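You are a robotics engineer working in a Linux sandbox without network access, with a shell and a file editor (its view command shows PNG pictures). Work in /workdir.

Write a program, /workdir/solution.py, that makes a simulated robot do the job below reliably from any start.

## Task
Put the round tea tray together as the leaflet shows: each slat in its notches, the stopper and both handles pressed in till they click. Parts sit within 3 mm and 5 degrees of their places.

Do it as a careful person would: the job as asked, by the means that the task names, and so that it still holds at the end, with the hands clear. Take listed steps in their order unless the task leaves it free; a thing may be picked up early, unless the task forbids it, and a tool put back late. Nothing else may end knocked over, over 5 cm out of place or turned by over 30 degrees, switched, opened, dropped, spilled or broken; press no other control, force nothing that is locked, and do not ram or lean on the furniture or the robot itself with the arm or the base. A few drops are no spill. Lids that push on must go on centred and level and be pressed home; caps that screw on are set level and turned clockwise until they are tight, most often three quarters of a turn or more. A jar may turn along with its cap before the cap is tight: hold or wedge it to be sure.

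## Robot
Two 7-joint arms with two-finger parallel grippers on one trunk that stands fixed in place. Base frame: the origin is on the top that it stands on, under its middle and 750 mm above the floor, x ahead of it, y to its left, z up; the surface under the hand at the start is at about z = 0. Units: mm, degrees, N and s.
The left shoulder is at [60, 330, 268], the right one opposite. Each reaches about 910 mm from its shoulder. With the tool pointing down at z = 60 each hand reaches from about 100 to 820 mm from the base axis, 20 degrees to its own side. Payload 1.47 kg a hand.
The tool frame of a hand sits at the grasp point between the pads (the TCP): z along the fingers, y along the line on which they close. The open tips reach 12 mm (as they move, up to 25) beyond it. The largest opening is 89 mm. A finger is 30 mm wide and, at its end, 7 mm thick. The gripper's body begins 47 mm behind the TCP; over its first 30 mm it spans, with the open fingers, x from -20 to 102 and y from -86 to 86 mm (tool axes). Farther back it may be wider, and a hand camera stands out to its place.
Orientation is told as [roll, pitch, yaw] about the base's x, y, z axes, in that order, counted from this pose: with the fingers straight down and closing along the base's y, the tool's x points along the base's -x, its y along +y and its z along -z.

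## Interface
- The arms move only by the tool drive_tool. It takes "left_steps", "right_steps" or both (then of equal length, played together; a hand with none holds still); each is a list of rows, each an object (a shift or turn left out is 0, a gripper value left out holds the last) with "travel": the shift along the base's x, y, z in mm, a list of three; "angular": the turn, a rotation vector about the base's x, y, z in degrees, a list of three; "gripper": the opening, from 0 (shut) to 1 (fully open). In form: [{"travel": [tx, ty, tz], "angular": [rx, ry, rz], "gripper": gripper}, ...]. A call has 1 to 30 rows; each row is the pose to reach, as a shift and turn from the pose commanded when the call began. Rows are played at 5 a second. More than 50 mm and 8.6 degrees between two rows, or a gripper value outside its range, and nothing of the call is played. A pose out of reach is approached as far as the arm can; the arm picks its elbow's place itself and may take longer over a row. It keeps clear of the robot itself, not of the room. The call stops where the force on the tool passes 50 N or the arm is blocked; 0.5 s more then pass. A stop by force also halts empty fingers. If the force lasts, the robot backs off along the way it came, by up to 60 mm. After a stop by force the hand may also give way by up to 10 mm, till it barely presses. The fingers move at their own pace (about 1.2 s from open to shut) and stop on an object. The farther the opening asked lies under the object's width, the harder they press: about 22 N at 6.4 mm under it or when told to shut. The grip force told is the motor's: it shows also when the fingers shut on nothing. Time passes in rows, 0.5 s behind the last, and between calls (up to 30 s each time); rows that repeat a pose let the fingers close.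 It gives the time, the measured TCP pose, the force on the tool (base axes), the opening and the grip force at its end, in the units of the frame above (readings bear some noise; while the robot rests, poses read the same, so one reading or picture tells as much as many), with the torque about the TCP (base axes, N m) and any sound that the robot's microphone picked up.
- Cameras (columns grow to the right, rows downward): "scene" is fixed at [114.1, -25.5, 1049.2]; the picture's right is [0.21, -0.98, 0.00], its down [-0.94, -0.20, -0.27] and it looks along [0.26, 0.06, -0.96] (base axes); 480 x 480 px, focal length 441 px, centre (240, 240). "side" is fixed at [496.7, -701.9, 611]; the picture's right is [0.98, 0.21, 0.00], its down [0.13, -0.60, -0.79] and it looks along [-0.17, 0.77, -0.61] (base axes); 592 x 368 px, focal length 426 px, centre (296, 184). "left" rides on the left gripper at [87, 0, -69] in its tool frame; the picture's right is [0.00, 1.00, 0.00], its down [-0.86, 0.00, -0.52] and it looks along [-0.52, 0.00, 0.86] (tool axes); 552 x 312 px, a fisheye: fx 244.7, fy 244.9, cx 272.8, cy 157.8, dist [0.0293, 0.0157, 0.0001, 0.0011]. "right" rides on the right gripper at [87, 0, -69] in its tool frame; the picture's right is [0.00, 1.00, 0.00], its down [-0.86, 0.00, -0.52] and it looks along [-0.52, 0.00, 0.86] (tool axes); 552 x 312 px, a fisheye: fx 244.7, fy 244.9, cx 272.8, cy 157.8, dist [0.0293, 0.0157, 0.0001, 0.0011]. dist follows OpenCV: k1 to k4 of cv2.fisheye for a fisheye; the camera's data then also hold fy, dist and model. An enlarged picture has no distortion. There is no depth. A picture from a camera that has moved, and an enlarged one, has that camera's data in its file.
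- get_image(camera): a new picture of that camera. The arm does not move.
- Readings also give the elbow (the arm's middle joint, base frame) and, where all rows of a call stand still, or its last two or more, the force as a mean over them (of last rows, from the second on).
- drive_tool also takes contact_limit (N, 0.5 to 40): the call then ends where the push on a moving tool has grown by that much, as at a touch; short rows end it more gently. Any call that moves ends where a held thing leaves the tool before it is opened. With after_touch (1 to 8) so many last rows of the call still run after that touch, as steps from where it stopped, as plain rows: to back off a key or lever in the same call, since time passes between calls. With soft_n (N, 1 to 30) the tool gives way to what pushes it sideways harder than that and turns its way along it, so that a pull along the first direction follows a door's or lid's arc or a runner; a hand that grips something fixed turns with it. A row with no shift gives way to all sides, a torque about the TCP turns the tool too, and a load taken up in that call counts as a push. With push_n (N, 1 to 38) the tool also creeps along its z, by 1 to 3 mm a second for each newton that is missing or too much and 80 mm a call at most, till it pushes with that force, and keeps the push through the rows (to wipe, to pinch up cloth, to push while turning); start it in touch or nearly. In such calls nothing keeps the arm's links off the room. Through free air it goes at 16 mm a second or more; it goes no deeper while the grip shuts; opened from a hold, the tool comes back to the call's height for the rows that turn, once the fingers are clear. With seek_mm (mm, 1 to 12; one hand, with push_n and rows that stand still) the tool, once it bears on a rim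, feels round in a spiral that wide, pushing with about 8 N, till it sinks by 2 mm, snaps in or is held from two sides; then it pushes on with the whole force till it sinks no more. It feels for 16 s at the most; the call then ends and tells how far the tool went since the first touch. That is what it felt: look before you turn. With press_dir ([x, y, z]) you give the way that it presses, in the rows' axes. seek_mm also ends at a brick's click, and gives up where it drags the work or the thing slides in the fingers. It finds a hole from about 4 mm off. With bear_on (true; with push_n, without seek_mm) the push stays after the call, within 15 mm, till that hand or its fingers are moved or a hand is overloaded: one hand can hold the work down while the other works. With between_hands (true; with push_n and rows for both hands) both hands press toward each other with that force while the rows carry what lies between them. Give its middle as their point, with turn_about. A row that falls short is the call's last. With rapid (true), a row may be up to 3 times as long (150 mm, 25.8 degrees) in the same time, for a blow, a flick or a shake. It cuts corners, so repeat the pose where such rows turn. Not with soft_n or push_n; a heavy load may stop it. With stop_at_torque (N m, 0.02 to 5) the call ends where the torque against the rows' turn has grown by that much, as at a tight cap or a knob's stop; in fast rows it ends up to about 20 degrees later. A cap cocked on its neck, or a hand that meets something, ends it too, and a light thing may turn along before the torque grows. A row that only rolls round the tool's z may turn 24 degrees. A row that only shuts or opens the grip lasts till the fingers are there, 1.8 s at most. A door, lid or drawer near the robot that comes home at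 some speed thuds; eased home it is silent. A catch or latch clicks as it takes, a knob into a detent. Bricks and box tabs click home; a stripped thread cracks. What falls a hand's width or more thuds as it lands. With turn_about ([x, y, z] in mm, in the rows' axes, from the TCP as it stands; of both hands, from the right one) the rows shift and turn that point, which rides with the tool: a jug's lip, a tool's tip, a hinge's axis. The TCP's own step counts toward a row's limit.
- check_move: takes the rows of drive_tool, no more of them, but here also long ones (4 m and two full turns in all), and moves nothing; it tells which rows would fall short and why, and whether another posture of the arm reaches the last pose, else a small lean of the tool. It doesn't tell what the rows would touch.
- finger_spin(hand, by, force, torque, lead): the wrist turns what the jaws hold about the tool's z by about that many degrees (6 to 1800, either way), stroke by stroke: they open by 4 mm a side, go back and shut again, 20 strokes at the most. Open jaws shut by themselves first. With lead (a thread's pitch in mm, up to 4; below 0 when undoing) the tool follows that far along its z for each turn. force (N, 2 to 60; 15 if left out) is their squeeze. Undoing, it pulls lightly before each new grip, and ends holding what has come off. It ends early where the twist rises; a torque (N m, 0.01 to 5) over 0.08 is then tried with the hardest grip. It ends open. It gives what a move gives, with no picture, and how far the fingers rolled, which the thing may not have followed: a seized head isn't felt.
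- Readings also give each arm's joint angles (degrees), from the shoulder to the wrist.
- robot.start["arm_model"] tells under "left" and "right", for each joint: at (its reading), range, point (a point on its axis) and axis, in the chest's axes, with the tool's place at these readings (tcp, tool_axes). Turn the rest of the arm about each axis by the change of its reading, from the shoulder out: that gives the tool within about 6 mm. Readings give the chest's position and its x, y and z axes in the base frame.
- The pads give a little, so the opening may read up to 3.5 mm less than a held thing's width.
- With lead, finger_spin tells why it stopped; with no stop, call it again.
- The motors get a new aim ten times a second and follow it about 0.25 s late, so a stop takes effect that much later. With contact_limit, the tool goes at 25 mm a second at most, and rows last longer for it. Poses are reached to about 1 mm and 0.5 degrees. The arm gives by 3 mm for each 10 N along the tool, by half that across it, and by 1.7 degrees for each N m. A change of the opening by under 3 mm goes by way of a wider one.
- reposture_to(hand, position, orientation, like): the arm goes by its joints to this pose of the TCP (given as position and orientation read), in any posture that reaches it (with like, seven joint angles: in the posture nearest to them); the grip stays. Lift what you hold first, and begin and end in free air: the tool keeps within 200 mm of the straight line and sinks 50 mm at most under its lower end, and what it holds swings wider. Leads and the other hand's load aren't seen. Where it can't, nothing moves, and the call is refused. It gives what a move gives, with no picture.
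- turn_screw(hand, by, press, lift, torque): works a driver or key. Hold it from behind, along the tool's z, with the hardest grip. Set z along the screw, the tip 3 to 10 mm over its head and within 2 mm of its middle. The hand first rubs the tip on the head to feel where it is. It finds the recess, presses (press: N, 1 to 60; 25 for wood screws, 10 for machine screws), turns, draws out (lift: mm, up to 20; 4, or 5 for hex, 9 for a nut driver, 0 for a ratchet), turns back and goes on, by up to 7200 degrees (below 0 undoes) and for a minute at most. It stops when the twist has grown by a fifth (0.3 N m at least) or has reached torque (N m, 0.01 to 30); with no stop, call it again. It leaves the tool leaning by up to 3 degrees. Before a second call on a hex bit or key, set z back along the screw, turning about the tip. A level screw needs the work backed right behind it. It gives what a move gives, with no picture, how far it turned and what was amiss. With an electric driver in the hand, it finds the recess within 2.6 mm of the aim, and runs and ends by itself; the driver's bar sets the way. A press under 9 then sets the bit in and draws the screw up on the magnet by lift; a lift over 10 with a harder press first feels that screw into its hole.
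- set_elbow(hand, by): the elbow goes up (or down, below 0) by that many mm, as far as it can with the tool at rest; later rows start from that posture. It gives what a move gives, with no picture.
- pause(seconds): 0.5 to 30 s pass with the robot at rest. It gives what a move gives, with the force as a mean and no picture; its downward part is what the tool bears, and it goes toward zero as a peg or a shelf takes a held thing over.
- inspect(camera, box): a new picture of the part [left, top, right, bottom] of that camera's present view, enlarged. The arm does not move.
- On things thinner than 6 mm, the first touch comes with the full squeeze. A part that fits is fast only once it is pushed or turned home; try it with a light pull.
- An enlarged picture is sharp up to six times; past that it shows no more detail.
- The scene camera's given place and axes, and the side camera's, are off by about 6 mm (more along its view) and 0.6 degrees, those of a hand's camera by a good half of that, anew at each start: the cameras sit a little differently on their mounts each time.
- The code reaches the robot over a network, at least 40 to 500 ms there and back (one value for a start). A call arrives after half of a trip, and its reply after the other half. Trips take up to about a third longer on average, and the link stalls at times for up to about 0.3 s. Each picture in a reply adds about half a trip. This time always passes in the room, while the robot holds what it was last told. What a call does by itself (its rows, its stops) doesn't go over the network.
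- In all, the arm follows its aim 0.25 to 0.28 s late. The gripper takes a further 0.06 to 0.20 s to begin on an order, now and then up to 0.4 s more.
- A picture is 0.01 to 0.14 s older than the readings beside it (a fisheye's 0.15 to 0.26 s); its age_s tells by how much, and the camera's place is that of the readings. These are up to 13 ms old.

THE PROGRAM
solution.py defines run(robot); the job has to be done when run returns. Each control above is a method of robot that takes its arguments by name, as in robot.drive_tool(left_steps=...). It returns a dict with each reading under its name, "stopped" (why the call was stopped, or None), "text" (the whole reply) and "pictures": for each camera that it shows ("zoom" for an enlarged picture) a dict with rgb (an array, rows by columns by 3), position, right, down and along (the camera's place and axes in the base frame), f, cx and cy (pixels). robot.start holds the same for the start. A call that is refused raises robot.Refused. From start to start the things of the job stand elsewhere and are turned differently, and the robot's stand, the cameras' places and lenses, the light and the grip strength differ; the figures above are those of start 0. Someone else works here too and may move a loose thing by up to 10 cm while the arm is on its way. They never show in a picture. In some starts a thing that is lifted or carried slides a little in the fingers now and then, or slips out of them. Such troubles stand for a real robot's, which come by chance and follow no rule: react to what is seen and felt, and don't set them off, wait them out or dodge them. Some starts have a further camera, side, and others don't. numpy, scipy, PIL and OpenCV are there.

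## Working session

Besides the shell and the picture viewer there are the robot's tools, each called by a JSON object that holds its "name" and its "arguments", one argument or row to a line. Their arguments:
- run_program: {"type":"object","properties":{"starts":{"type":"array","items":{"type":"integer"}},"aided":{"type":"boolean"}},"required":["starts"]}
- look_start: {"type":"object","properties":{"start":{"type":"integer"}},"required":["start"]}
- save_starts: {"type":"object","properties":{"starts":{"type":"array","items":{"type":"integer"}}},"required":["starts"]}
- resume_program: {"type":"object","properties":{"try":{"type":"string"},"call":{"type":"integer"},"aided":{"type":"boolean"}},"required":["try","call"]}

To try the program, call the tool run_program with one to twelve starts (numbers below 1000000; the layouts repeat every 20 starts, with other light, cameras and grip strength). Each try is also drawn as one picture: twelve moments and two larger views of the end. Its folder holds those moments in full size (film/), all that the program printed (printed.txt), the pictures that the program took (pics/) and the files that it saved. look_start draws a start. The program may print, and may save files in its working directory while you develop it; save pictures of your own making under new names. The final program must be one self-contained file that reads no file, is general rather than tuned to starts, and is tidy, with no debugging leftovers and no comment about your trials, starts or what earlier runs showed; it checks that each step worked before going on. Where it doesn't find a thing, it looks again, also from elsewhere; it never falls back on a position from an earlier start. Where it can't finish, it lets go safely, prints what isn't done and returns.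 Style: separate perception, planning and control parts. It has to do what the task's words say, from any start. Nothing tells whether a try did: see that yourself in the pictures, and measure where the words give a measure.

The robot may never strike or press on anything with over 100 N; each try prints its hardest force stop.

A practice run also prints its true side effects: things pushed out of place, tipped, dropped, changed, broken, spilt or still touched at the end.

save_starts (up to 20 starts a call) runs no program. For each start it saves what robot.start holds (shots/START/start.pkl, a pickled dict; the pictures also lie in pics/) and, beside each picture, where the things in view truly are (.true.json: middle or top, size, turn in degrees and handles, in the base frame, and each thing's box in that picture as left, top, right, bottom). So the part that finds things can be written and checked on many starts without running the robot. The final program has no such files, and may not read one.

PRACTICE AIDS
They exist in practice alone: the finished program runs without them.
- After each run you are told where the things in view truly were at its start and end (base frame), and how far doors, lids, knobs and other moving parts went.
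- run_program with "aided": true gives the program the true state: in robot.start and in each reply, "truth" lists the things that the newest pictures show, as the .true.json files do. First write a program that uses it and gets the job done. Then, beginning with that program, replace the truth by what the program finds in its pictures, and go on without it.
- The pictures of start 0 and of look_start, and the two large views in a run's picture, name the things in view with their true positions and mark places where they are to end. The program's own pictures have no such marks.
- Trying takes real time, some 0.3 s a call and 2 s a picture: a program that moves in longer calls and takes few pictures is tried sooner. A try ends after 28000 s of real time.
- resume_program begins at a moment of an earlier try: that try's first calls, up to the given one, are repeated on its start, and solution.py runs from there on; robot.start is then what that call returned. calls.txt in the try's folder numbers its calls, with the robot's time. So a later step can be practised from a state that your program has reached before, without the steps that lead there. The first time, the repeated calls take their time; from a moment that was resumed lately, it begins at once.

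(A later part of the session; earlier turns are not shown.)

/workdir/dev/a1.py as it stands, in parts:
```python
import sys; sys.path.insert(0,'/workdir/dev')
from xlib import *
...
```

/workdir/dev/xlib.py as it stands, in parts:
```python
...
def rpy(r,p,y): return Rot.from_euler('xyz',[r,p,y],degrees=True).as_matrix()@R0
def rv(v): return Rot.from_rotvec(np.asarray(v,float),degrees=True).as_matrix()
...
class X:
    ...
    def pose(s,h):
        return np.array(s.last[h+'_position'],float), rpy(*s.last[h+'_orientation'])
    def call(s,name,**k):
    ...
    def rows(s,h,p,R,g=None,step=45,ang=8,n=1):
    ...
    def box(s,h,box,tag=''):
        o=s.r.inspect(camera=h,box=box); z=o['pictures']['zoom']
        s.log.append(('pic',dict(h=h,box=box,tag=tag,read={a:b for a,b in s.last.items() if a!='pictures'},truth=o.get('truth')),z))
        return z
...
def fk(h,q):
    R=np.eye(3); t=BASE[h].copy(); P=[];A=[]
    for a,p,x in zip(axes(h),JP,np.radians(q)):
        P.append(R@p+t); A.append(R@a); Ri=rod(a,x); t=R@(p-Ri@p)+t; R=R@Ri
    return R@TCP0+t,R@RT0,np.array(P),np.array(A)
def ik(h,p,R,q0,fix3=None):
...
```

View /workdir/pics/m.png

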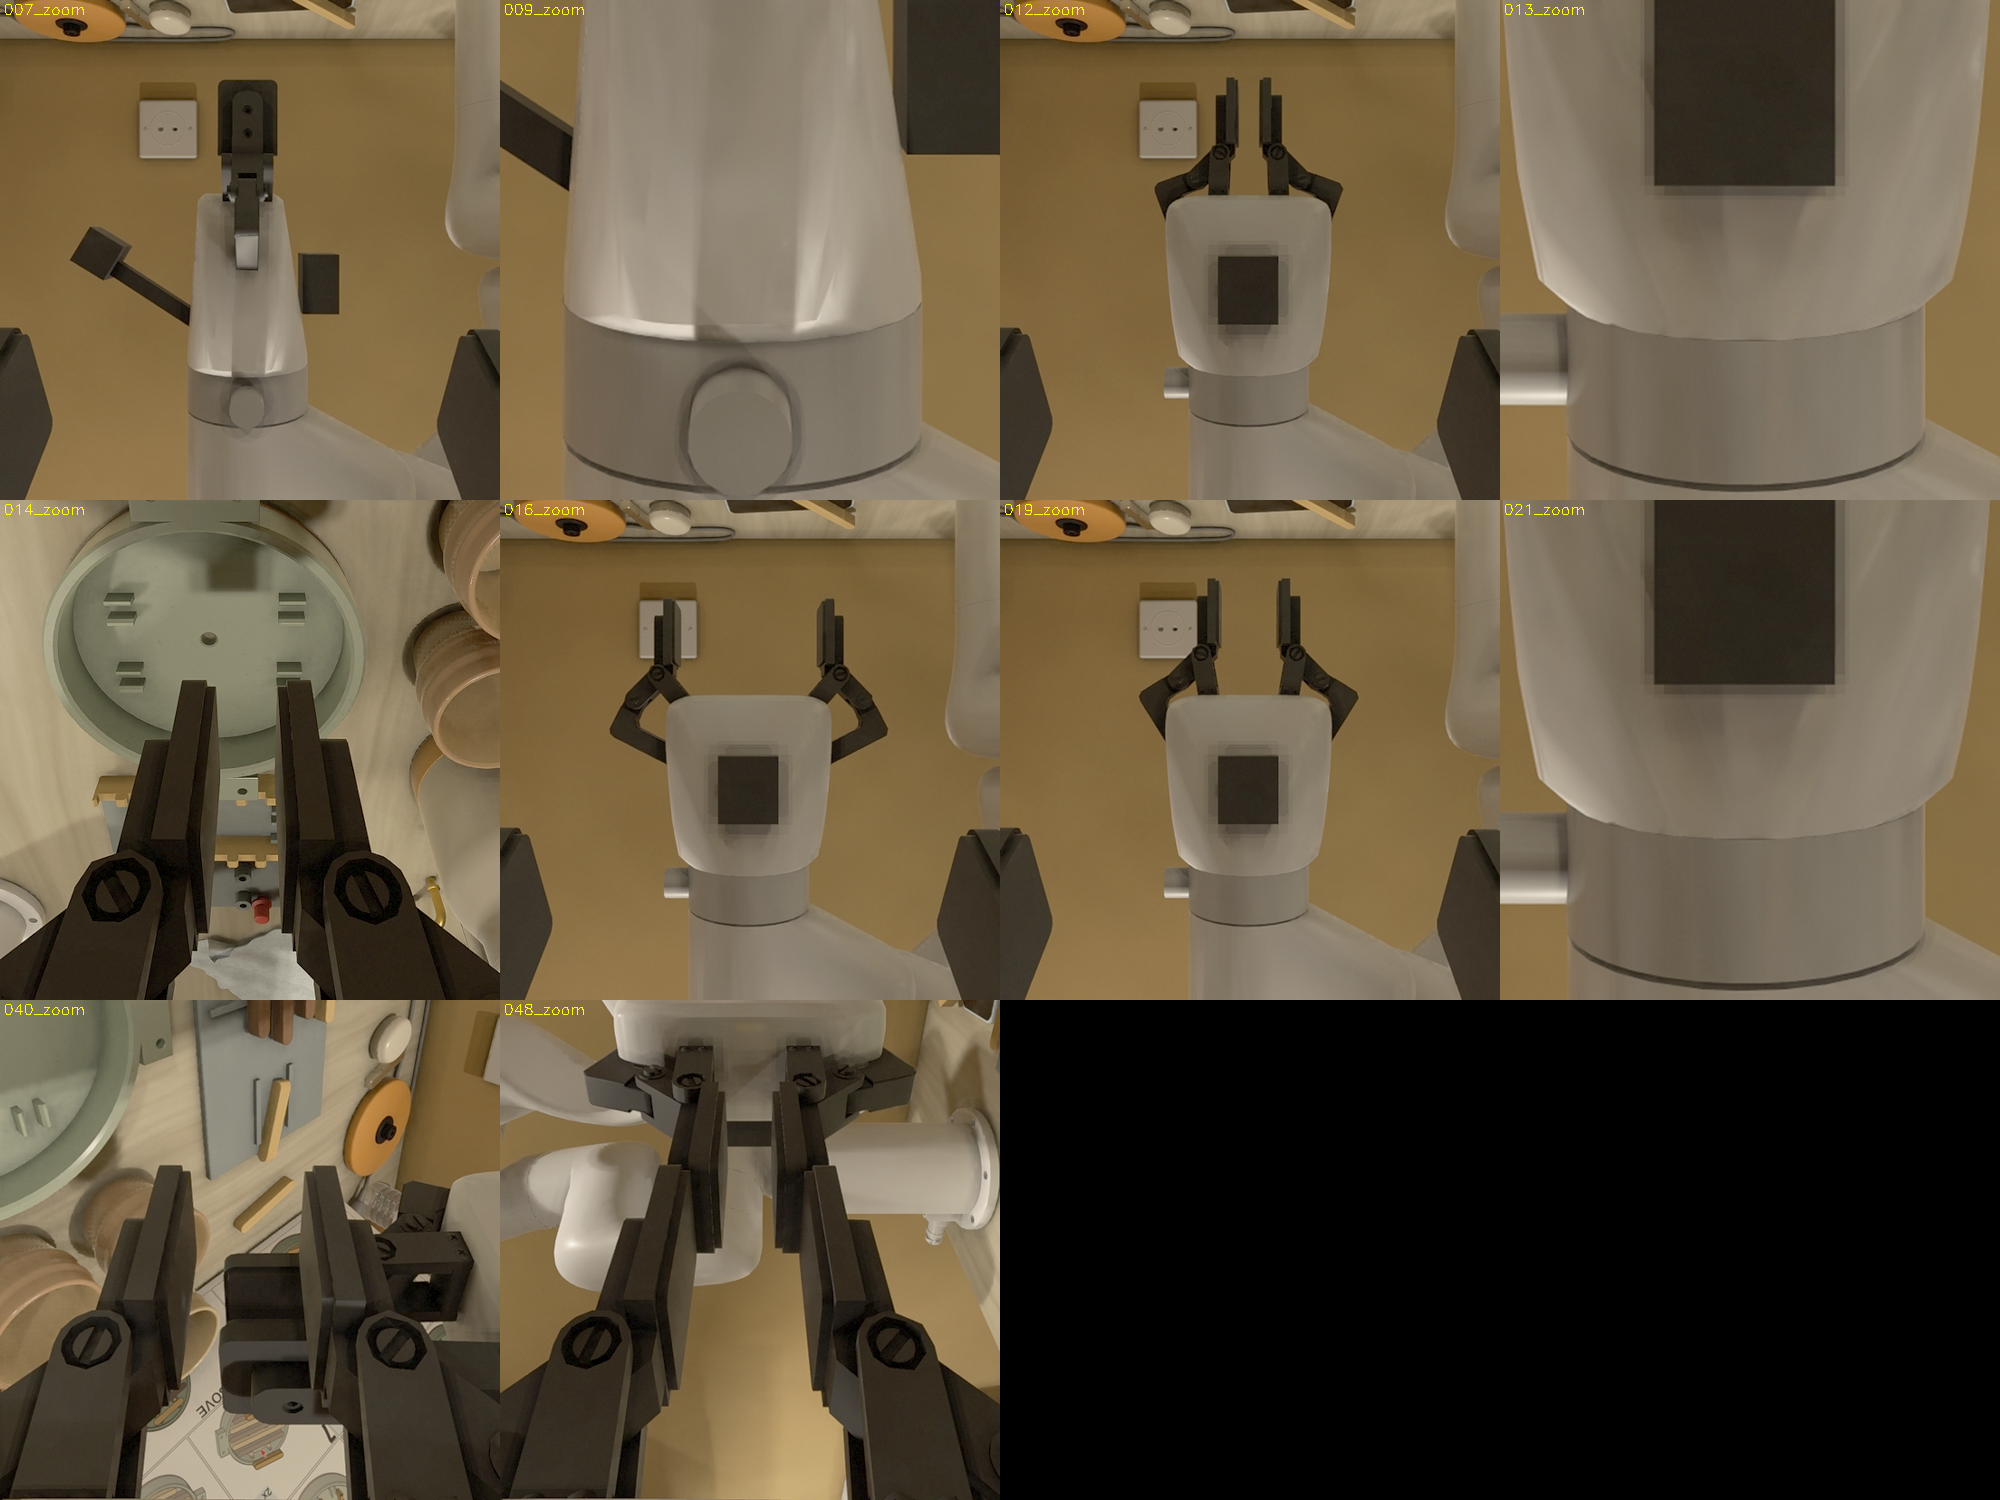

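```bash
cd /workdir; cat > dev/meas.py <<'E'
import sys; sys.path.insert(0,'/workdir/dev')
from xlib import *
def pics(run): return [(k,o) for n,k,o in pickle.load(open(f'/workdir/runs/{run}/log.pkl','rb')) if n=='pic']
def plane(p,o,a,b,ar,br,s,grid=10,gamma=.6):
    A,B=np.meshgrid(np.arange(ar[0],ar[1],1/s),np.arange(br[0],br[1],1/s))
    P=np.array(o,float)+A[...,None]*np.array(a)+B[...,None]*np.array(b)-p['position']
    c=P@np.array([p['right'],p['down'],p['along']]).T
    u=p['cx']+p['f']*c[...,0]/c[...,2]-.5; v=p['cy']+p['f']*c[...,1]/c[...,2]-.5
    im=cv2.remap(p['rgb'],u.astype('f4'),v.astype('f4'),cv2.INTER_CUBIC)[...,::-1]
    im=(255*(im/255.)**gamma).astype('u1').copy(); g=im.copy()
    for t in range(int(np.ceil(ar[0]/grid))*grid,int(ar[1]),grid):
        x=int(round((t-ar[0])*s)); cv2.line(g,(x,0),(x,g.shape[0]),(255,255,0)); cv2.putText(im,str(t),(x+1,12),0,.35,(0,255,255))
    for t in range(int(np.ceil(br[0]/grid))*grid,int(br[1]),grid):
        y=int(round((t-br[0])*s)); cv2.line(g,(0,y),(g.shape[1],y),(255,255,0)); cv2.putText(im,str(t),(1,y-1),0,.35,(0,255,255))
    return cv2.addWeighted(im,.7,g,.3,0)
def sheet(rows,out='/workdir/pics/m.png'):
    R=[]
    for r in rows:
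        H=max(i.shape[0] for i in r); R.append(np.hstack([cv2.copyMakeBorder(i,0,H-i.shape[0]+4,0,4,0) for i in r]))
    W=max(i.shape[1] for i in R); cv2.imwrite(out,np.vstack([cv2.copyMakeBorder(i,0,0,0,W-i.shape[1],0) for i in R]))
E
cat > /tmp/m.py <<'E'
import sys; sys.path.insert(0,'/workdir/dev')
from meas import *
P=pics('005_start0'); ims=[]
def tool(i,ax,ar,br,s,off=0,grid=10):
    k,p=P[i]; r=k['read']; R=rpy(*r['left_orientation'])
    return plane(p,np.array(r['left_position'])+np.array([0,-off,0]),R[:,ax],R[:,2],ar,br,s,grid)
sheet([[tool(0,0,(-80,120),(-190,30),2.6),tool(5,1,(-100,100),(-190,30),2.6),tool(2,1,(-70,70),(-190,30),2.6)],[tool(2,1,(-60,60),(-60,30),6,14,5),tool(6,1,(-70,70),(-60,30),6,14,5)]])
E
python3 /tmp/m.py
```

```text
(no output)
```

View /workdir/pics/m.png

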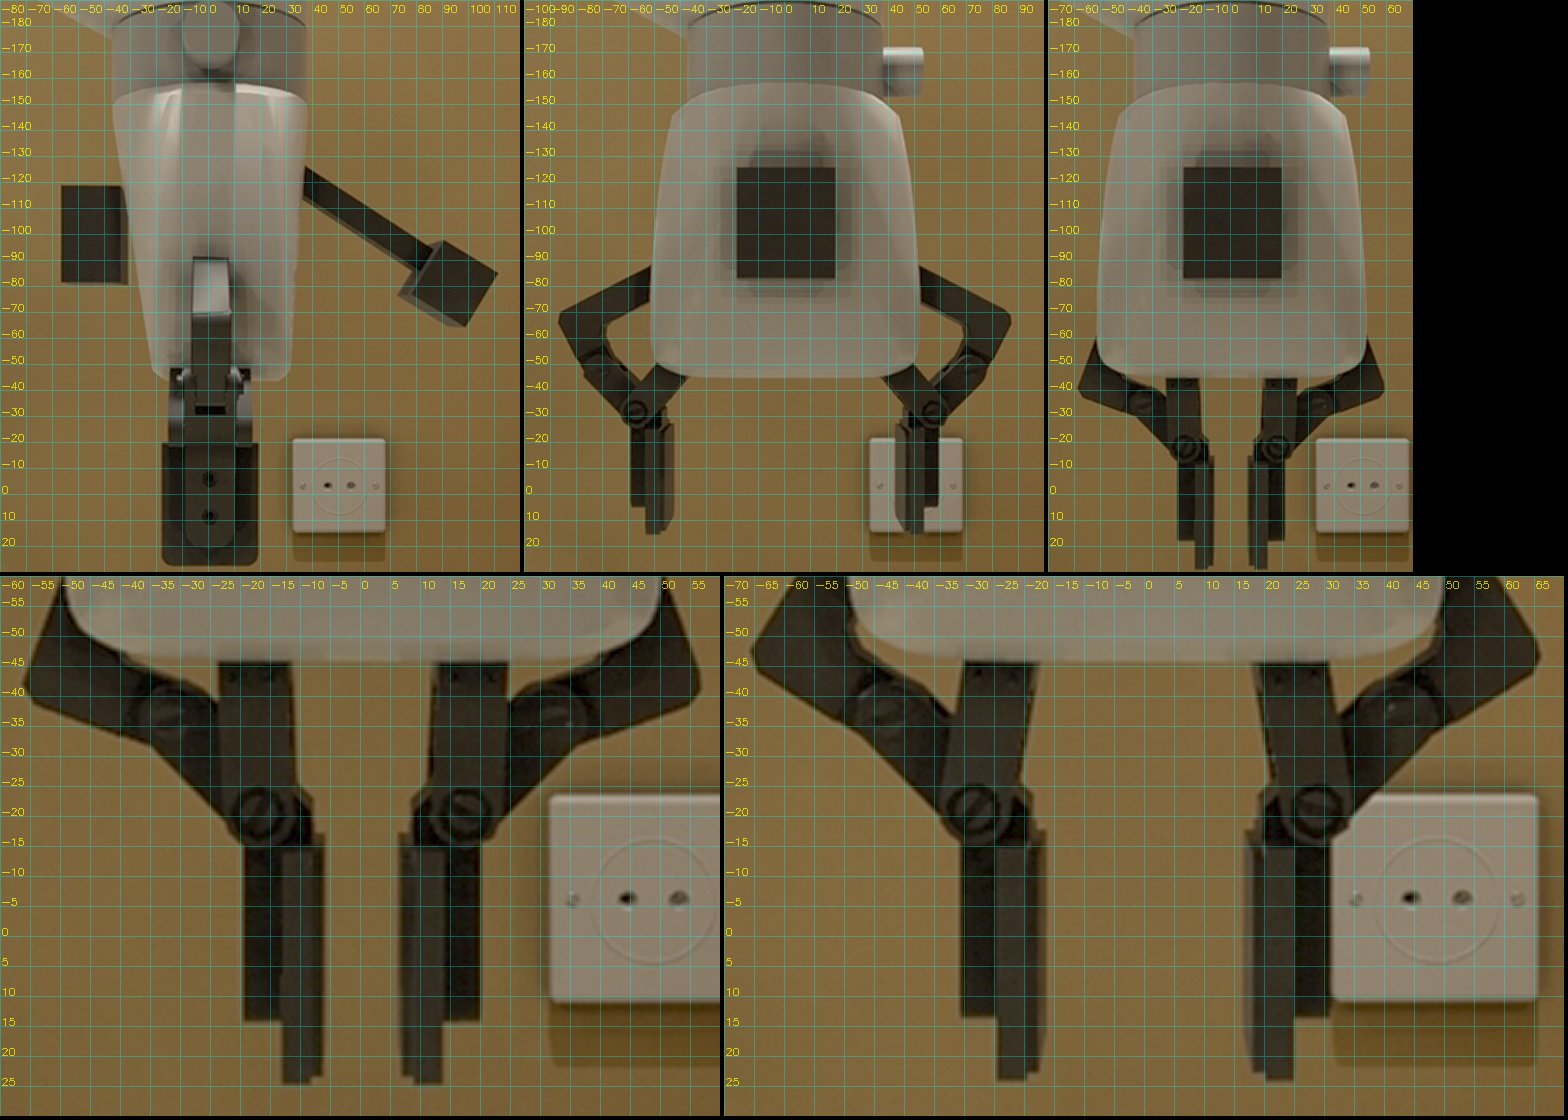

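```bash
cd /workdir; cat > /tmp/m.py <<'E'
import sys; sys.path.insert(0,'/workdir/dev')
from meas import *
P=pics('004_start0'); Q=pics('003_start0')
X,Y,Z=np.eye(3)
sheet([[plane(P[5][1],[302,-210,8],X,-Z,(15,85),(-30,5),9,2),plane(P[2][1],[487,-295,0],rv([0,0,64])@X,-Z,(-32,32),(-48,5),8,2),plane(P[1][1],[338,-294,8],Y,-Z,(-14,14),(-28,5),12,2)],
[plane(P[12][1],[302,0,36],X,Y,(-45,45),(-125,-70),8,5),plane(Q[3][1],[302,0,42],X,Y,(-100,100),(-100,125),3.2,10)]])
E
python3 /tmp/m.py
```

```text
(no output)
```

View /workdir/pics/m.png

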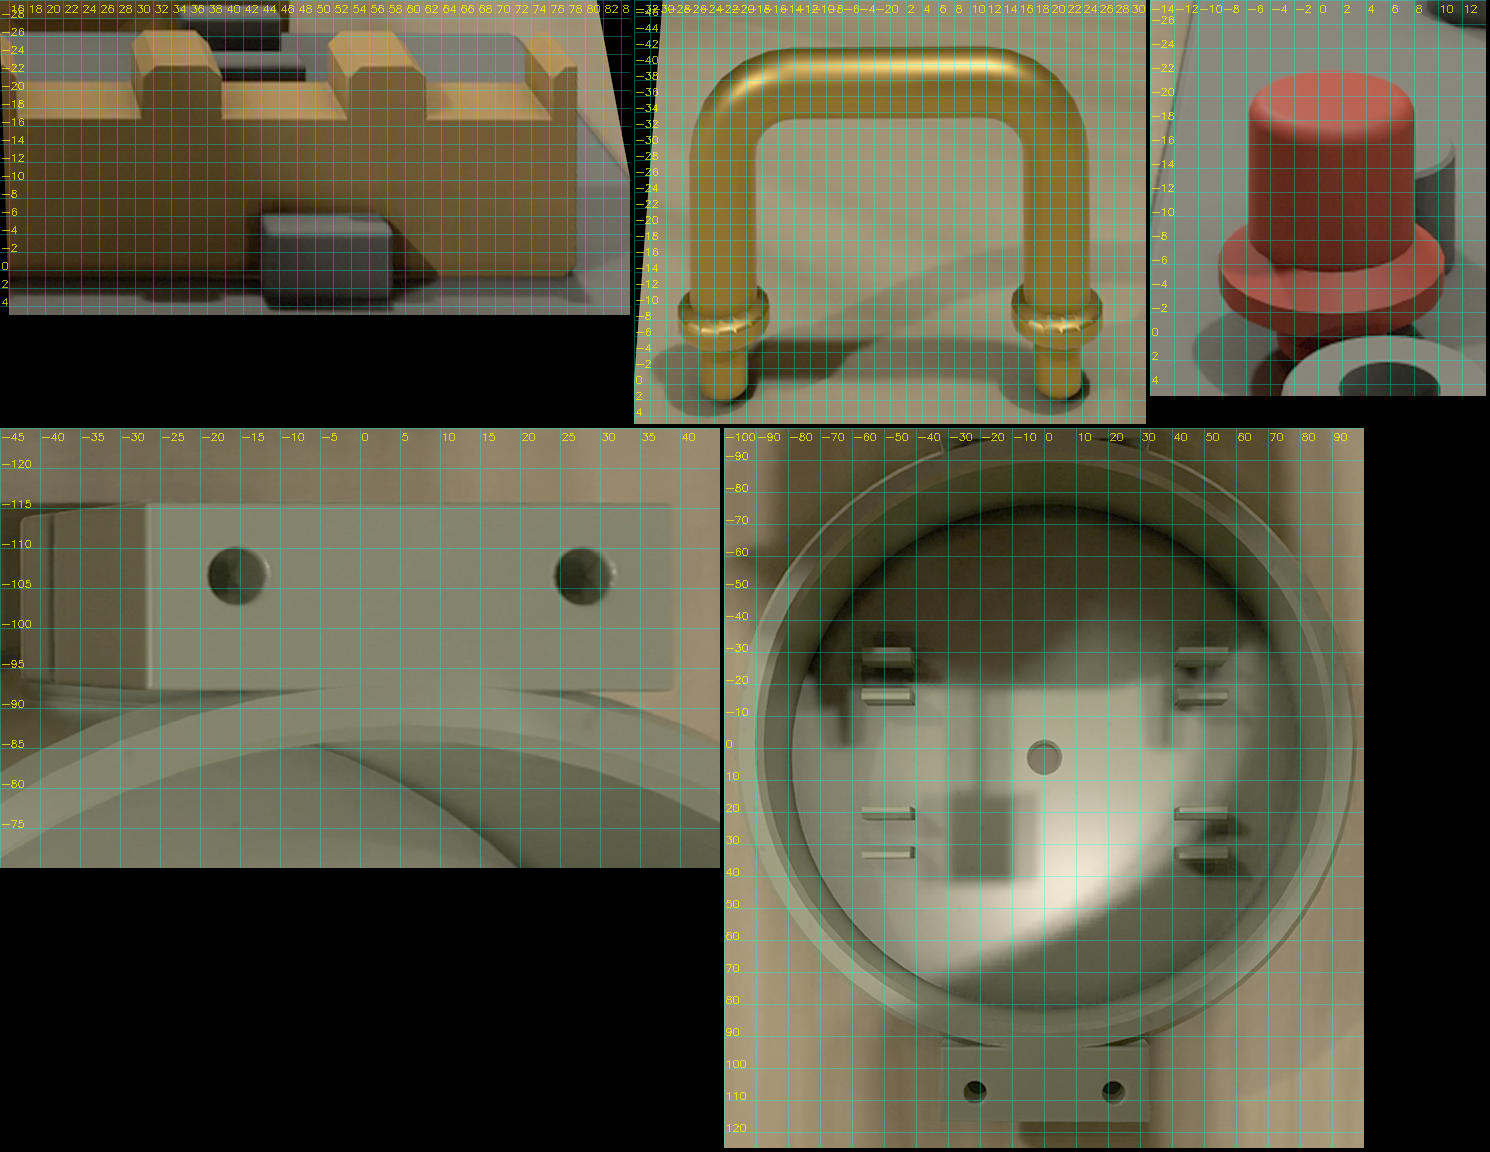

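```bash
cd /workdir; cat > /tmp/m.py <<'E'
import sys; sys.path.insert(0,'/workdir/dev')
from xlib import *
np.set_printoptions(precision=1,suppress=True,linewidth=200)
for run in ('003_start0','005_start0'):
    log=pickle.load(open(f'runs/{run}/log.pkl','rb')); prev=pickle.load(open('shots/0/start.pkl','rb'))
    for n,k,o in log:
        if n=='pic': continue
        if n=='drive_tool':
            h='left' if 'left_steps' in k else 'right'; rows=k[h+'_steps']
            if 'travel' in rows[0] and not o['stopped'] and 'out of reach' not in o['text']:
                q=np.array(prev[h+'_joint angles']); q0=q.copy(); p0,Ra=fk(h,q)[:2]
                for r in rows: q,e=ik(h,p0+r['travel'],rv(r['angular'])@Ra,q)
                print(h,q0,'->',np.array(o[h+'_joint angles']),'err',q-o[h+'_joint angles'],'elbow',fk(h,q)[2][3]-fk(h,o[h+'_joint angles'])[2][3])
        prev=o
E
python3 /tmp/m.py
```

```text
right [  37.   -10.1    2.4  120.5    0.4   69.5 -140.7] -> [  26.1  -50.   -13.6  149.9  -10.6   79.4 -160.7] err [-0.7 -0.2  0.3  0.2  0.2  0.  -0.6] elbow [-2.   2.1 -0.7]
left [  39.1  -32.6   -9.4  128.3   -5.1   83.9 -148.3] -> [  47.9   -0.9   -2.3  119.4   14.5   76.3 -139.7] err [ 0.3 -0.5 -0.6  0.4 -0.1 -0.  -0.2] elbow [-1.5  2.1  0.4]
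left [  47.9   -0.9   -2.3  119.4   14.5   76.3 -139.7] -> [  53.1  -24.3    4.1  144.7    1.9   59.5 -153.9] err [ 0.4  0.4 -0.1 -0.2 -0.1 -0.1  0.2] elbow [ 1.7 -1.2  0.5]
left [  53.1  -24.3    4.1  144.7    1.9   59.5 -153.9] -> [ 133.3  -14.2  -74.6  120.8  -13.5   78.8 -174.6] err [-78.3  10.9  73.5   0.3  11.9  -1.7 349.1] elbow [-55.6 -36.3   8.1]
left [ 133.3  -14.2  -74.6  120.8  -13.5   78.8 -174.6] -> [ 172.4  -46.6  -88.2  104.9  -45.3  105.7 -175.2] err [  5.8  25.3 -20.    2.4  18.1 -14.  343.8] elbow [-93.4 -22.1  64.4]
right [  26.2  -49.9  -13.6  149.9  -10.6   79.3 -160.7] -> [  44.     0.8    2.5  118.1   14.8   75.5 -138.9] err [-0.5  0.   0.8 -0.7 -0.1  0.7  0.3] elbow [-0.   0.3 -0. ]
right [  44.     0.8    2.5  118.1   14.8   75.5 -138.9] -> [  50.1  -21.     9.1  141.2    3.6   59.9 -153.4] err [-0.  -0.1 -0.5  0.8 -0.  -0.9 -0.3] elbow [-0.1 -0.8 -0.1]
right [  50.1  -21.     9.1  141.2    3.6   59.9 -153.4] -> [ 154.8  -46.9  -79.6  115.   -39.2   93.4 -150.2] err [-104.1   46.    84.1    3.4   37.9  -15.9  325.8] elbow [-182.5   81.3   86.6]
right [ 160.   -46.8  -82.4  111.7  -40.2   96.6 -156. ] -> [ 133.4  -65.1  -63.7  135.9  -54.8   88.7 -175.3] err [-0.7  1.2 -0.3 -0.1  0.9 -1.  -0.9] elbow [-3.9 -0.4  5.1]
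right [  39.3  -52.7   -1.5  162.3   45.7   49.3 -166.3] -> [  39.3  -48.4   -3.6  160.1   45.5   48.2 -168.6] err [-0.1  0.2  0.  -0.3  0.   0.2 -0.4] elbow [0.2 0.8 0.5]
right [  39.3  -48.4   -3.6  160.1   45.5   48.2 -168.6] -> [  41.   -46.3   -5.7  158.6   43.7   47.2 -169. ] err [-1.6  0.3  1.  -0.1  1.6  0.8 -1.1] elbow [-2.8  5.3  1.1]
right [  41.   -46.3   -5.7  158.6   43.7   47.2 -169. ] -> [  42.8  -45.    -8.2  158.1   43.    46.2 -169.7] err [-1.7  0.1  1.5 -0.2  1.   0.9 -0.3] elbow [-4.   4.9  0.4]
right [  42.8  -45.    -8.2  158.1   43.    46.2 -169.7] -> [  42.6  -46.3   -7.5  158.8   42.9   46.7 -168.4] err [ 0.  -0.1  0.1  0.1  0.  -0.2 -0.1] elbow [-0.2 -0.1 -0.2]
right [  42.6  -46.3   -7.5  158.8   42.9   46.7 -168.4] -> [  62.7  -38.   -17.   160.5   43.    28.6 -167. ] err [-12.2   2.   11.4  -1.2  10.4   5.5  -7.6] elbow [-27.8  28.7   6. ]
right [  62.7  -38.   -17.   160.5   43.    28.6 -167. ] -> [  50.1  -52.5  -16.5  159.5   30.6   46.6 -160. ] err [-0.   0.8 -0.1 -0.9 -0.1  0.5 -0. ] elbow [1.9 2.3 2.7]
right [  0.  -14.5   0.3 166.8  90.3  89.9 -62.3] -> [  7.6 -12.9   7.8 165.2 104.2  84.6 -62.8] err [-0.1 -0.1  0.1  0.   0.2 -0.1 -0.1] elbow [-0.6  0.1 -0. ]
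```

```bash
mkdir -p /workdir/src && cd /workdir && cat > src/10_geometry.py <<'E'
# ======================================================================
# Geometry: poses are 4 x 4 matrices, lengths mm, angles degrees
# ======================================================================

X, Y, Z = np.eye(3)
TOOL_DOWN = np.diag([-1.0, 1.0, -1.0])


def unit(v):
    v = np.asarray(v, float)
    return v / np.maximum(np.linalg.norm(v, axis=-1, keepdims=True), 1e-9)


def rot(vector):
    """Rotation matrix of a rotation vector in degrees."""
    return Rotation.from_rotvec(np.asarray(vector, float), degrees=True).as_matrix()


def rotvec(matrix):
    return Rotation.from_matrix(matrix).as_rotvec(degrees=True)


def pose(position=(0, 0, 0), rotation=None):
    T = np.eye(4)
    T[:3, 3] = position
    if rotation is not None:
        T[:3, :3] = rotation
    return T


def spin(vector):
    return pose(rotation=rot(vector))


def inv(T):
    return pose(-T[:3, :3].T @ T[:3, 3], T[:3, :3].T)


def apply(T, points):
    return np.asarray(points, float) @ T[:3, :3].T + T[:3, 3]


def shifted(T, shift):
    return pose(shift) @ T


def nudged(T, step):
    """T moved in its own frame by three shifts and a rotation vector."""
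    return T @ pose(step[:3], rot(step[3:]))


def blend(A, B, share):
    """The pose that share of the straight way from A to B."""
    turn = rotvec(B[:3, :3] @ A[:3, :3].T)
    return pose(A[:3, 3] + share * (B[:3, 3] - A[:3, 3]), rot(share * turn) @ A[:3, :3])


def gap(A, B):
    """Distance and angle between two poses."""
    return np.linalg.norm(A[:3, 3] - B[:3, 3]), np.linalg.norm(rotvec(A[:3, :3].T @ B[:3, :3]))


def angle_between(a, b):
    return np.degrees(np.arccos(np.clip(unit(a) @ unit(b), -1, 1)))


def heading(v):
    return np.degrees(np.arctan2(v[1], v[0]))


def frame_from(x=None, y=None, z=None):
    """Rotation with two given axes; z, or else x, is kept exactly."""
    if z is not None:
        z = unit(z)
        y = unit(np.cross(z, x if x is not None else np.cross(y, z)))
        return np.column_stack([np.cross(y, z), y, z])
    x = unit(x)
    z = unit(np.cross(x, y))
    return np.column_stack([x, np.cross(z, x), z])


def tool_rotation(yaw, pitch=0.0):
    """Fingers down, turned by yaw; a positive pitch points the hand camera more steeply down."""
    return rot(yaw * Z) @ rot(pitch * Y) @ TOOL_DOWN


def ring(radius, z, count, centre=(0, 0)):
    t = np.linspace(0, 2 * np.pi, count, endpoint=False)
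    return np.column_stack([centre[0] + radius * np.cos(t), centre[1] + radius * np.sin(t), np.full(count, float(z))])


class Boxes:
    """Boxes along the axes of one frame, each given as (x0, x1, y0, y1, z0, z1)."""

    def __init__(self, limits, T=None):
        self.limits = np.asarray(limits, float).reshape(-1, 3, 2)
        self.low, self.high = self.limits.min(2), self.limits.max(2)
        self.T = np.eye(4) if T is None else T

    def at(self, T):
        return Boxes(self.limits, T)

    def distance(self, points):
        """Signed distance of each point from the nearest box."""
        p = apply(inv(self.T), points)[:, None]
        out = np.maximum(self.low - p, p - self.high)
        return (np.linalg.norm(np.maximum(out, 0), axis=2) + np.minimum(out.max(2), 0)).min(1)

    def hides(self, points, eye, margin=0.0):
        """Which points a box covers as seen from eye."""
        back = inv(self.T)
        origin = apply(back, eye)
        ray = (apply(back, points) - origin)[:, None] + 1e-9
        a, b = (self.low - margin - origin) / ray, (self.high + margin - origin) / ray
        enter, leave = np.minimum(a, b).max(2), np.maximum(a, b).min(2)
        return ((enter < leave) & (enter < 1) & (leave > 0)).any(1)

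    def corners(self):
        pick = np.array(list(itertools.product((0, 1), repeat=3)), bool)
        return apply(self.T, np.where(pick[None], self.high[:, None], self.low[:, None]))

    def surface(self, step):
        """Points on the boxes' faces."""
        clouds = []
        for low, high in zip(self.low, self.high):
            lines = [np.linspace(a, b, int(np.ceil((b - a) / step)) + 1) for a, b in zip(low, high)]
            p = np.stack(np.meshgrid(*lines, indexing="ij"), -1).reshape(-1, 3)
            clouds.append(p[((p == low) | (p == high)).any(1)])
        return apply(self.T, np.vstack(clouds))
E
cat > src/00_head.py <<'E'
"""Puts the round tea tray together in the leaflet's order.

The hand cameras survey the table, are calibrated on the tub and then measure
each part before it is gripped, in the fingers and after it is fitted. A part
that lies the wrong way up is passed from one hand to the other.

Sections: geometry, shapes, perception, planning, control, the job.
"""
import itertools
from dataclasses import dataclass, field

import cv2
import numpy as np
from scipy import ndimage
from scipy.spatial import ConvexHull, cKDTree
from scipy.spatial.transform import Rotation
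E
cat > dev/ba0.py <<'E'
import sys; sys.path.insert(0,'/workdir/dev')
from meas import pics,sheet
import xlib
exec(open('/workdir/src/00_head.py').read()); exec(open('/workdir/src/10_geometry.py').read())
from scipy.optimize import least_squares
np.set_printoptions(precision=2,suppress=True,linewidth=200)
V=[(k,p) for k,p in pics('003_start0')]+[(k,p) for k,p in pics('004_start0') if k['tag'] in('tubc','guide','ear')]+[pics('005_start0')[4]]
D0=dict(ez=41,ex=32,ey=115,hx=21,hy=106,hr=3.6,fz=8,fr=88,dr=5.5,ri=88,riz=40,gx0=45,gx1=60,gz=18,gya=19,gyb=33.5)
def model(d):
    P=[];T=[];G=[]
    def circ(r,z,n,c,g):
        p=ring(r,z,n,c); P.append(p); T.append(np.cross(Z,ring(1,0,n))); G.extend([g]*n)
    def line(a,b,n,g):
        t=(np.arange(n)+.5)[:,None]/n; a=np.array(a,float);b=np.array(b,float); P.append(a+t*(b-a)); T.append(np.tile(unit(b-a),(n,1))); G.extend([g]*n)
    for s in (1,-1):
        line((-d['ex']+2,s*d['ey'],d['ez']),(d['ex']-2,s*d['ey'],d['ez']),20,'earout')
        for t in (1,-1):
            line((t*d['ex'],s*96,d['ez']),(t*d['ex'],s*113,d['ez']),10,'earside')
            circ(d['hr'],d['ez'],16,(t*d['hx'],s*d['hy']),'hole')
    circ(d['fr'],d['fz'],90,(0,0),'floor'); circ(d['dr'],d['fz'],24,(0,0),'drain'); circ(d['ri'],d['riz'],90,(0,0),'rimin')
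    return np.vstack(P),np.vstack(T),np.array(G)
def camT(k,p,mode):
    if mode=='cam': return pose(p['position'],Rotation.from_matrix(np.array([p['right'],p['down'],p['along']]).T).as_matrix())
    h=k['h'];r=k['read']
    if mode=='tcp': Tt=pose(r[h+'_position'],xlib.rpy(*r[h+'_orientation']))
    else: Tt=pose(*xlib.fk(h,r[h+'_joint angles'])[:2])
    return Tt@pose(xlib.CAMP,Rotation.from_matrix(xlib.CAMR.T).as_matrix())
def proj(T,p,P):
    c=apply(inv(T),P); return np.c_[p['cx']+p['f']*c[:,0]/c[:,2]-.5,p['cy']+p['f']*c[:,1]/c[:,2]-.5],c[:,2]
keys=['ez','ex','ey','hx','hy','hr','fz','fr','dr','ri','riz']
def unpack(x):
    d=dict(D0); d.update({k:D0[k]+v for k,v in zip(keys,x[15:])})
    return {'left':x[:6],'right':x[6:12]},pose([302+x[12],x[13],0],rot(x[14]*Z)),d
L=[cv2.GaussianBlur(np.log(p['rgb'].astype('f4').mean(2)+10),(0,0),.8) for k,p in V]
x=np.zeros(15+len(keys)); base=[camT(k,p,'cam') for k,p in V]; extra=np.zeros((len(V),6))
for it,reach in enumerate([4,4,3,3,2,2,1.5,1.5,1,1,1,.8,.8]):
    dl,Tt,d=unpack(x); P,T,G=model(d); W=apply(Tt,P); obs=[]
    for i,(k,p) in enumerate(V):
        Tc=nudged(nudged(base[i],dl[k['h']]),extra[i]); uv,z=proj(Tc,p,W); t=unit(proj(Tc,p,apply(Tt,P+T*.1))[0]-uv); n=np.c_[-t[:,1],t[:,0]]
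        eye=apply(inv(Tt),Tc[:3,3]); s=(42-P[:,2])/(eye[2]-P[:,2]); q=P+s[:,None]*(eye-P)
        ok=(uv>8).all(1)&(uv<544).all(1)&~(np.isin(G,['floor','drain'])&(np.hypot(q[:,0],q[:,1])>86))
        ok&=~((G=='rimin')&(((eye[:2]-P[:,:2])*P[:,:2]).sum(1)>-1500))
        if it<4: ok&=G!='rimin'
        r=max(3,int(reach*p['f']/np.median(z))); S=np.arange(-r-1,r+2)
        pts=(uv[:,None]+S[None,:,None]*n[:,None]).astype('f4'); pr=cv2.remap(L[i],pts[...,0],pts[...,1],cv2.INTER_LINEAR,borderMode=cv2.BORDER_REPLICATE)
        g=np.abs(pr[:,2:]-pr[:,:-2]); j=np.clip(g.argmax(1),1,2*r-1); a=np.arange(len(j)); g0,g1,g2=g[a,j-1],g[a,j],g[a,j+1]
        off=j-r+np.clip(.5*(g0-g2)/np.minimum(g0-2*g1+g2,-1e-6),-1,1); ok&=(g1>.03)&(g1>=g0)&(g1>=g2)
        obs.append((ok,(uv+off[:,None]*n)[ok],n[ok],(z/p['f'])[ok]))
    def resv(i,dl,W,e):
        k,p=V[i]; ok,m,n,sc=obs[i]; return ((proj(nudged(nudged(base[i],dl[k['h']]),e),p,W[ok])[0]-m)*n).sum(1)*sc
    def res(x):
        dl,Tt,d=unpack(x); W=apply(Tt,model(d)[0])
        return np.concatenate([resv(i,dl,W,0*extra[i]) for i in range(len(V))]+[x[:12]/np.tile([3,3,3,.4,.4,.4],2)*.3,x[15:]*(.1 if it>2 else 3),[(d['ez']-42)*1]])
    s=least_squares(res,x,loss='cauchy',f_scale=max(.3,reach/3)); x=s.x
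    if it>5:
        dl,Tt,d=unpack(x); W=apply(Tt,model(d)[0])
        for i in range(len(V)): extra[i]=least_squares(lambda e:np.r_[resv(i,dl,W,e),e/np.array([.3,.3,.3,.05,.05,.05])*.3],extra[i],loss='cauchy',f_scale=.3).x
    print(it,np.median(np.abs(s.fun)),x[:15])
print({k:round(v,2) for k,v in d.items()})
for i,(k,p) in enumerate(V): print(i,k['h'],extra[i],len(obs[i][1]),np.median(np.abs(resv(i,dl,W,extra[i]))).round(3),np.median(np.abs(resv(i,dl,W,0*extra[i]))).round(3))
import pickle; pickle.dump((dl,Tt,d),open('/workdir/dev/cal0.pkl','wb'))
ims=[]
for i in (1,3,8,15,16,17):
    k,p=V[i]; im=(255*(p['rgb'][...,::-1]/255.)**.6).astype('u1').copy(); uv,_=proj(nudged(nudged(base[i],dl[k['h']]),extra[i]),p,W)
    for u in uv[obs[i][0]]: cv2.circle(im,tuple(int(round(v*8)) for v in u),8,(0,0,255),-1,cv2.LINE_AA,3)
    ims.append(im)
sheet([ims[:3],ims[3:]])
E
time python3 dev/ba0.py
```

```text
0 0.2375215727793666 [ 2.03 -0.05  7.55  0.35 -0.29 -0.24  1.12  1.55 -1.73  0.15 -0.18 -0.32  0.51  0.36  0.21]
1 0.20658450330066983 [ 1.8   0.62  8.12  0.51 -0.25 -0.23  0.99  1.71 -1.81  0.19 -0.15 -0.32  0.52  0.41  0.21]
2 0.1836477189211782 [ 1.88  0.44  8.11  0.47 -0.27 -0.2   1.09  1.4  -1.85  0.13 -0.17 -0.31  0.51  0.41  0.19]
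3 0.1790356628358774 [ 1.96  0.44  7.97  0.45 -0.28 -0.18  1.12  1.46 -1.99  0.13 -0.18 -0.28  0.51  0.41  0.16]
4 0.1673698952526509 [ 1.88  0.07  8.02  0.39 -0.26 -0.16  1.17  1.37 -2.03  0.12 -0.18 -0.29  0.49  0.45  0.16]
5 0.15816462932027728 [ 1.85  0.05  8.05  0.39 -0.26 -0.16  1.17  1.32 -1.98  0.11 -0.18 -0.29  0.49  0.44  0.16]
6 0.14751132715144172 [ 1.86 -0.    8.    0.38 -0.26 -0.15  1.14  1.26 -1.99  0.1  -0.18 -0.28  0.5   0.45  0.15]
7 0.15820599491959292 [ 1.88  0.03  7.99  0.39 -0.27 -0.14  1.21  1.26 -2.01  0.1  -0.19 -0.28  0.5   0.45  0.14]
8 0.15538059502554524 [ 1.82  0.1   7.93  0.4  -0.25 -0.18  1.14  1.3  -2.07  0.11 -0.17 -0.31  0.5   0.46  0.17]
9 0.15437776926907326 [ 1.82  0.11  7.9   0.4  -0.25 -0.18  1.11  1.31 -2.09  0.11 -0.17 -0.31  0.5   0.46  0.17]
10 0.15528863979039464 [ 1.82  0.11  7.9   0.4  -0.25 -0.18  1.12  1.31 -2.09  0.11 -0.17 -0.31  0.5   0.46  0.17]
11 0.15444158878695452 [ 1.8   0.13  7.87  0.41 -0.25 -0.19  1.08  1.33 -2.13  0.11 -0.16 -0.32  0.51  0.46  0.18]
12 0.15376550061948258 [ 1.81  0.13  7.87  0.41 -0.25 -0.19  1.08  1.33 -2.13  0.11 -0.16 -0.32  0.51  0.46  0.18]
{'ez': np.float64(41.23), 'ex': np.float64(31.89), 'ey': np.float64(115.13), 'hx': np.float64(21.05), 'hy': np.float64(106.16), 'hr': np.float64(3.38), 'fz': np.float64(8.82), 'fr': np.float64(86.39), 'dr': np.float64(4.98), 'ri': np.float64(88.05), 'riz': np.float64(41.58), 'gx0': 45, 'gx1': 60, 'gz': 18, 'gya': 19, 'gyb': 33.5}
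0 left [-0.27  0.22  0.06  0.02 -0.01  0.01] 287 0.096 0.247
1 left [-0.02  0.04 -0.14 -0.03  0.03 -0.03] 220 0.067 0.195
2 left [-0.24 -0.06 -0.12 -0.01  0.08 -0.06] 243 0.082 0.168
3 left [ 0.04  0.    0.27  0.   -0.07  0.14] 247 0.093 0.224
4 left [ 0.1  -0.25 -0.17 -0.02 -0.   -0.  ] 215 0.071 0.099
5 left [ 0.01 -0.08  0.01 -0.01 -0.    0.02] 236 0.061 0.068
6 left [ 0.04 -0.22 -0.07 -0.   -0.    0.02] 239 0.056 0.142
7 right [-0.4   0.12  0.    0.03  0.01  0.02] 294 0.084 0.244
8 right [0.09 0.04 0.03 0.02 0.01 0.02] 210 0.055 0.132
9 right [ 0.09 -0.12 -0.1   0.02 -0.   -0.02] 265 0.064 0.149
10 right [ 0.13  0.   -0.12  0.    0.01 -0.03] 284 0.06 0.147
11 right [-0.2   0.08  0.01 -0.01 -0.02 -0.03] 271 0.081 0.232
12 right [-0.04  0.28  0.02  0.01  0.03 -0.01] 288 0.107 0.172
13 right [-0.03  0.2   0.05  0.04  0.01 -0.01] 287 0.1 0.112
14 right [-0.04  0.08 -0.01 -0.01 -0.   -0.  ] 19 0.017 0.088
15 right [-0.09 -0.11  0.04  0.01 -0.01 -0.  ] 9 0.016 0.239
16 right [-0.09 -0.1  -0.28  0.01 -0.01  0.01] 91 0.092 0.116
17 right [ 0.02  0.02  0.04  0.01  0.01 -0.01] 90 0.05 0.051
18 left [-0.02  0.05  0.04  0.02  0.02  0.03] 155 0.086 0.151
real	0m16.571s
user	0m20.437s
sys	0m0.524s
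```

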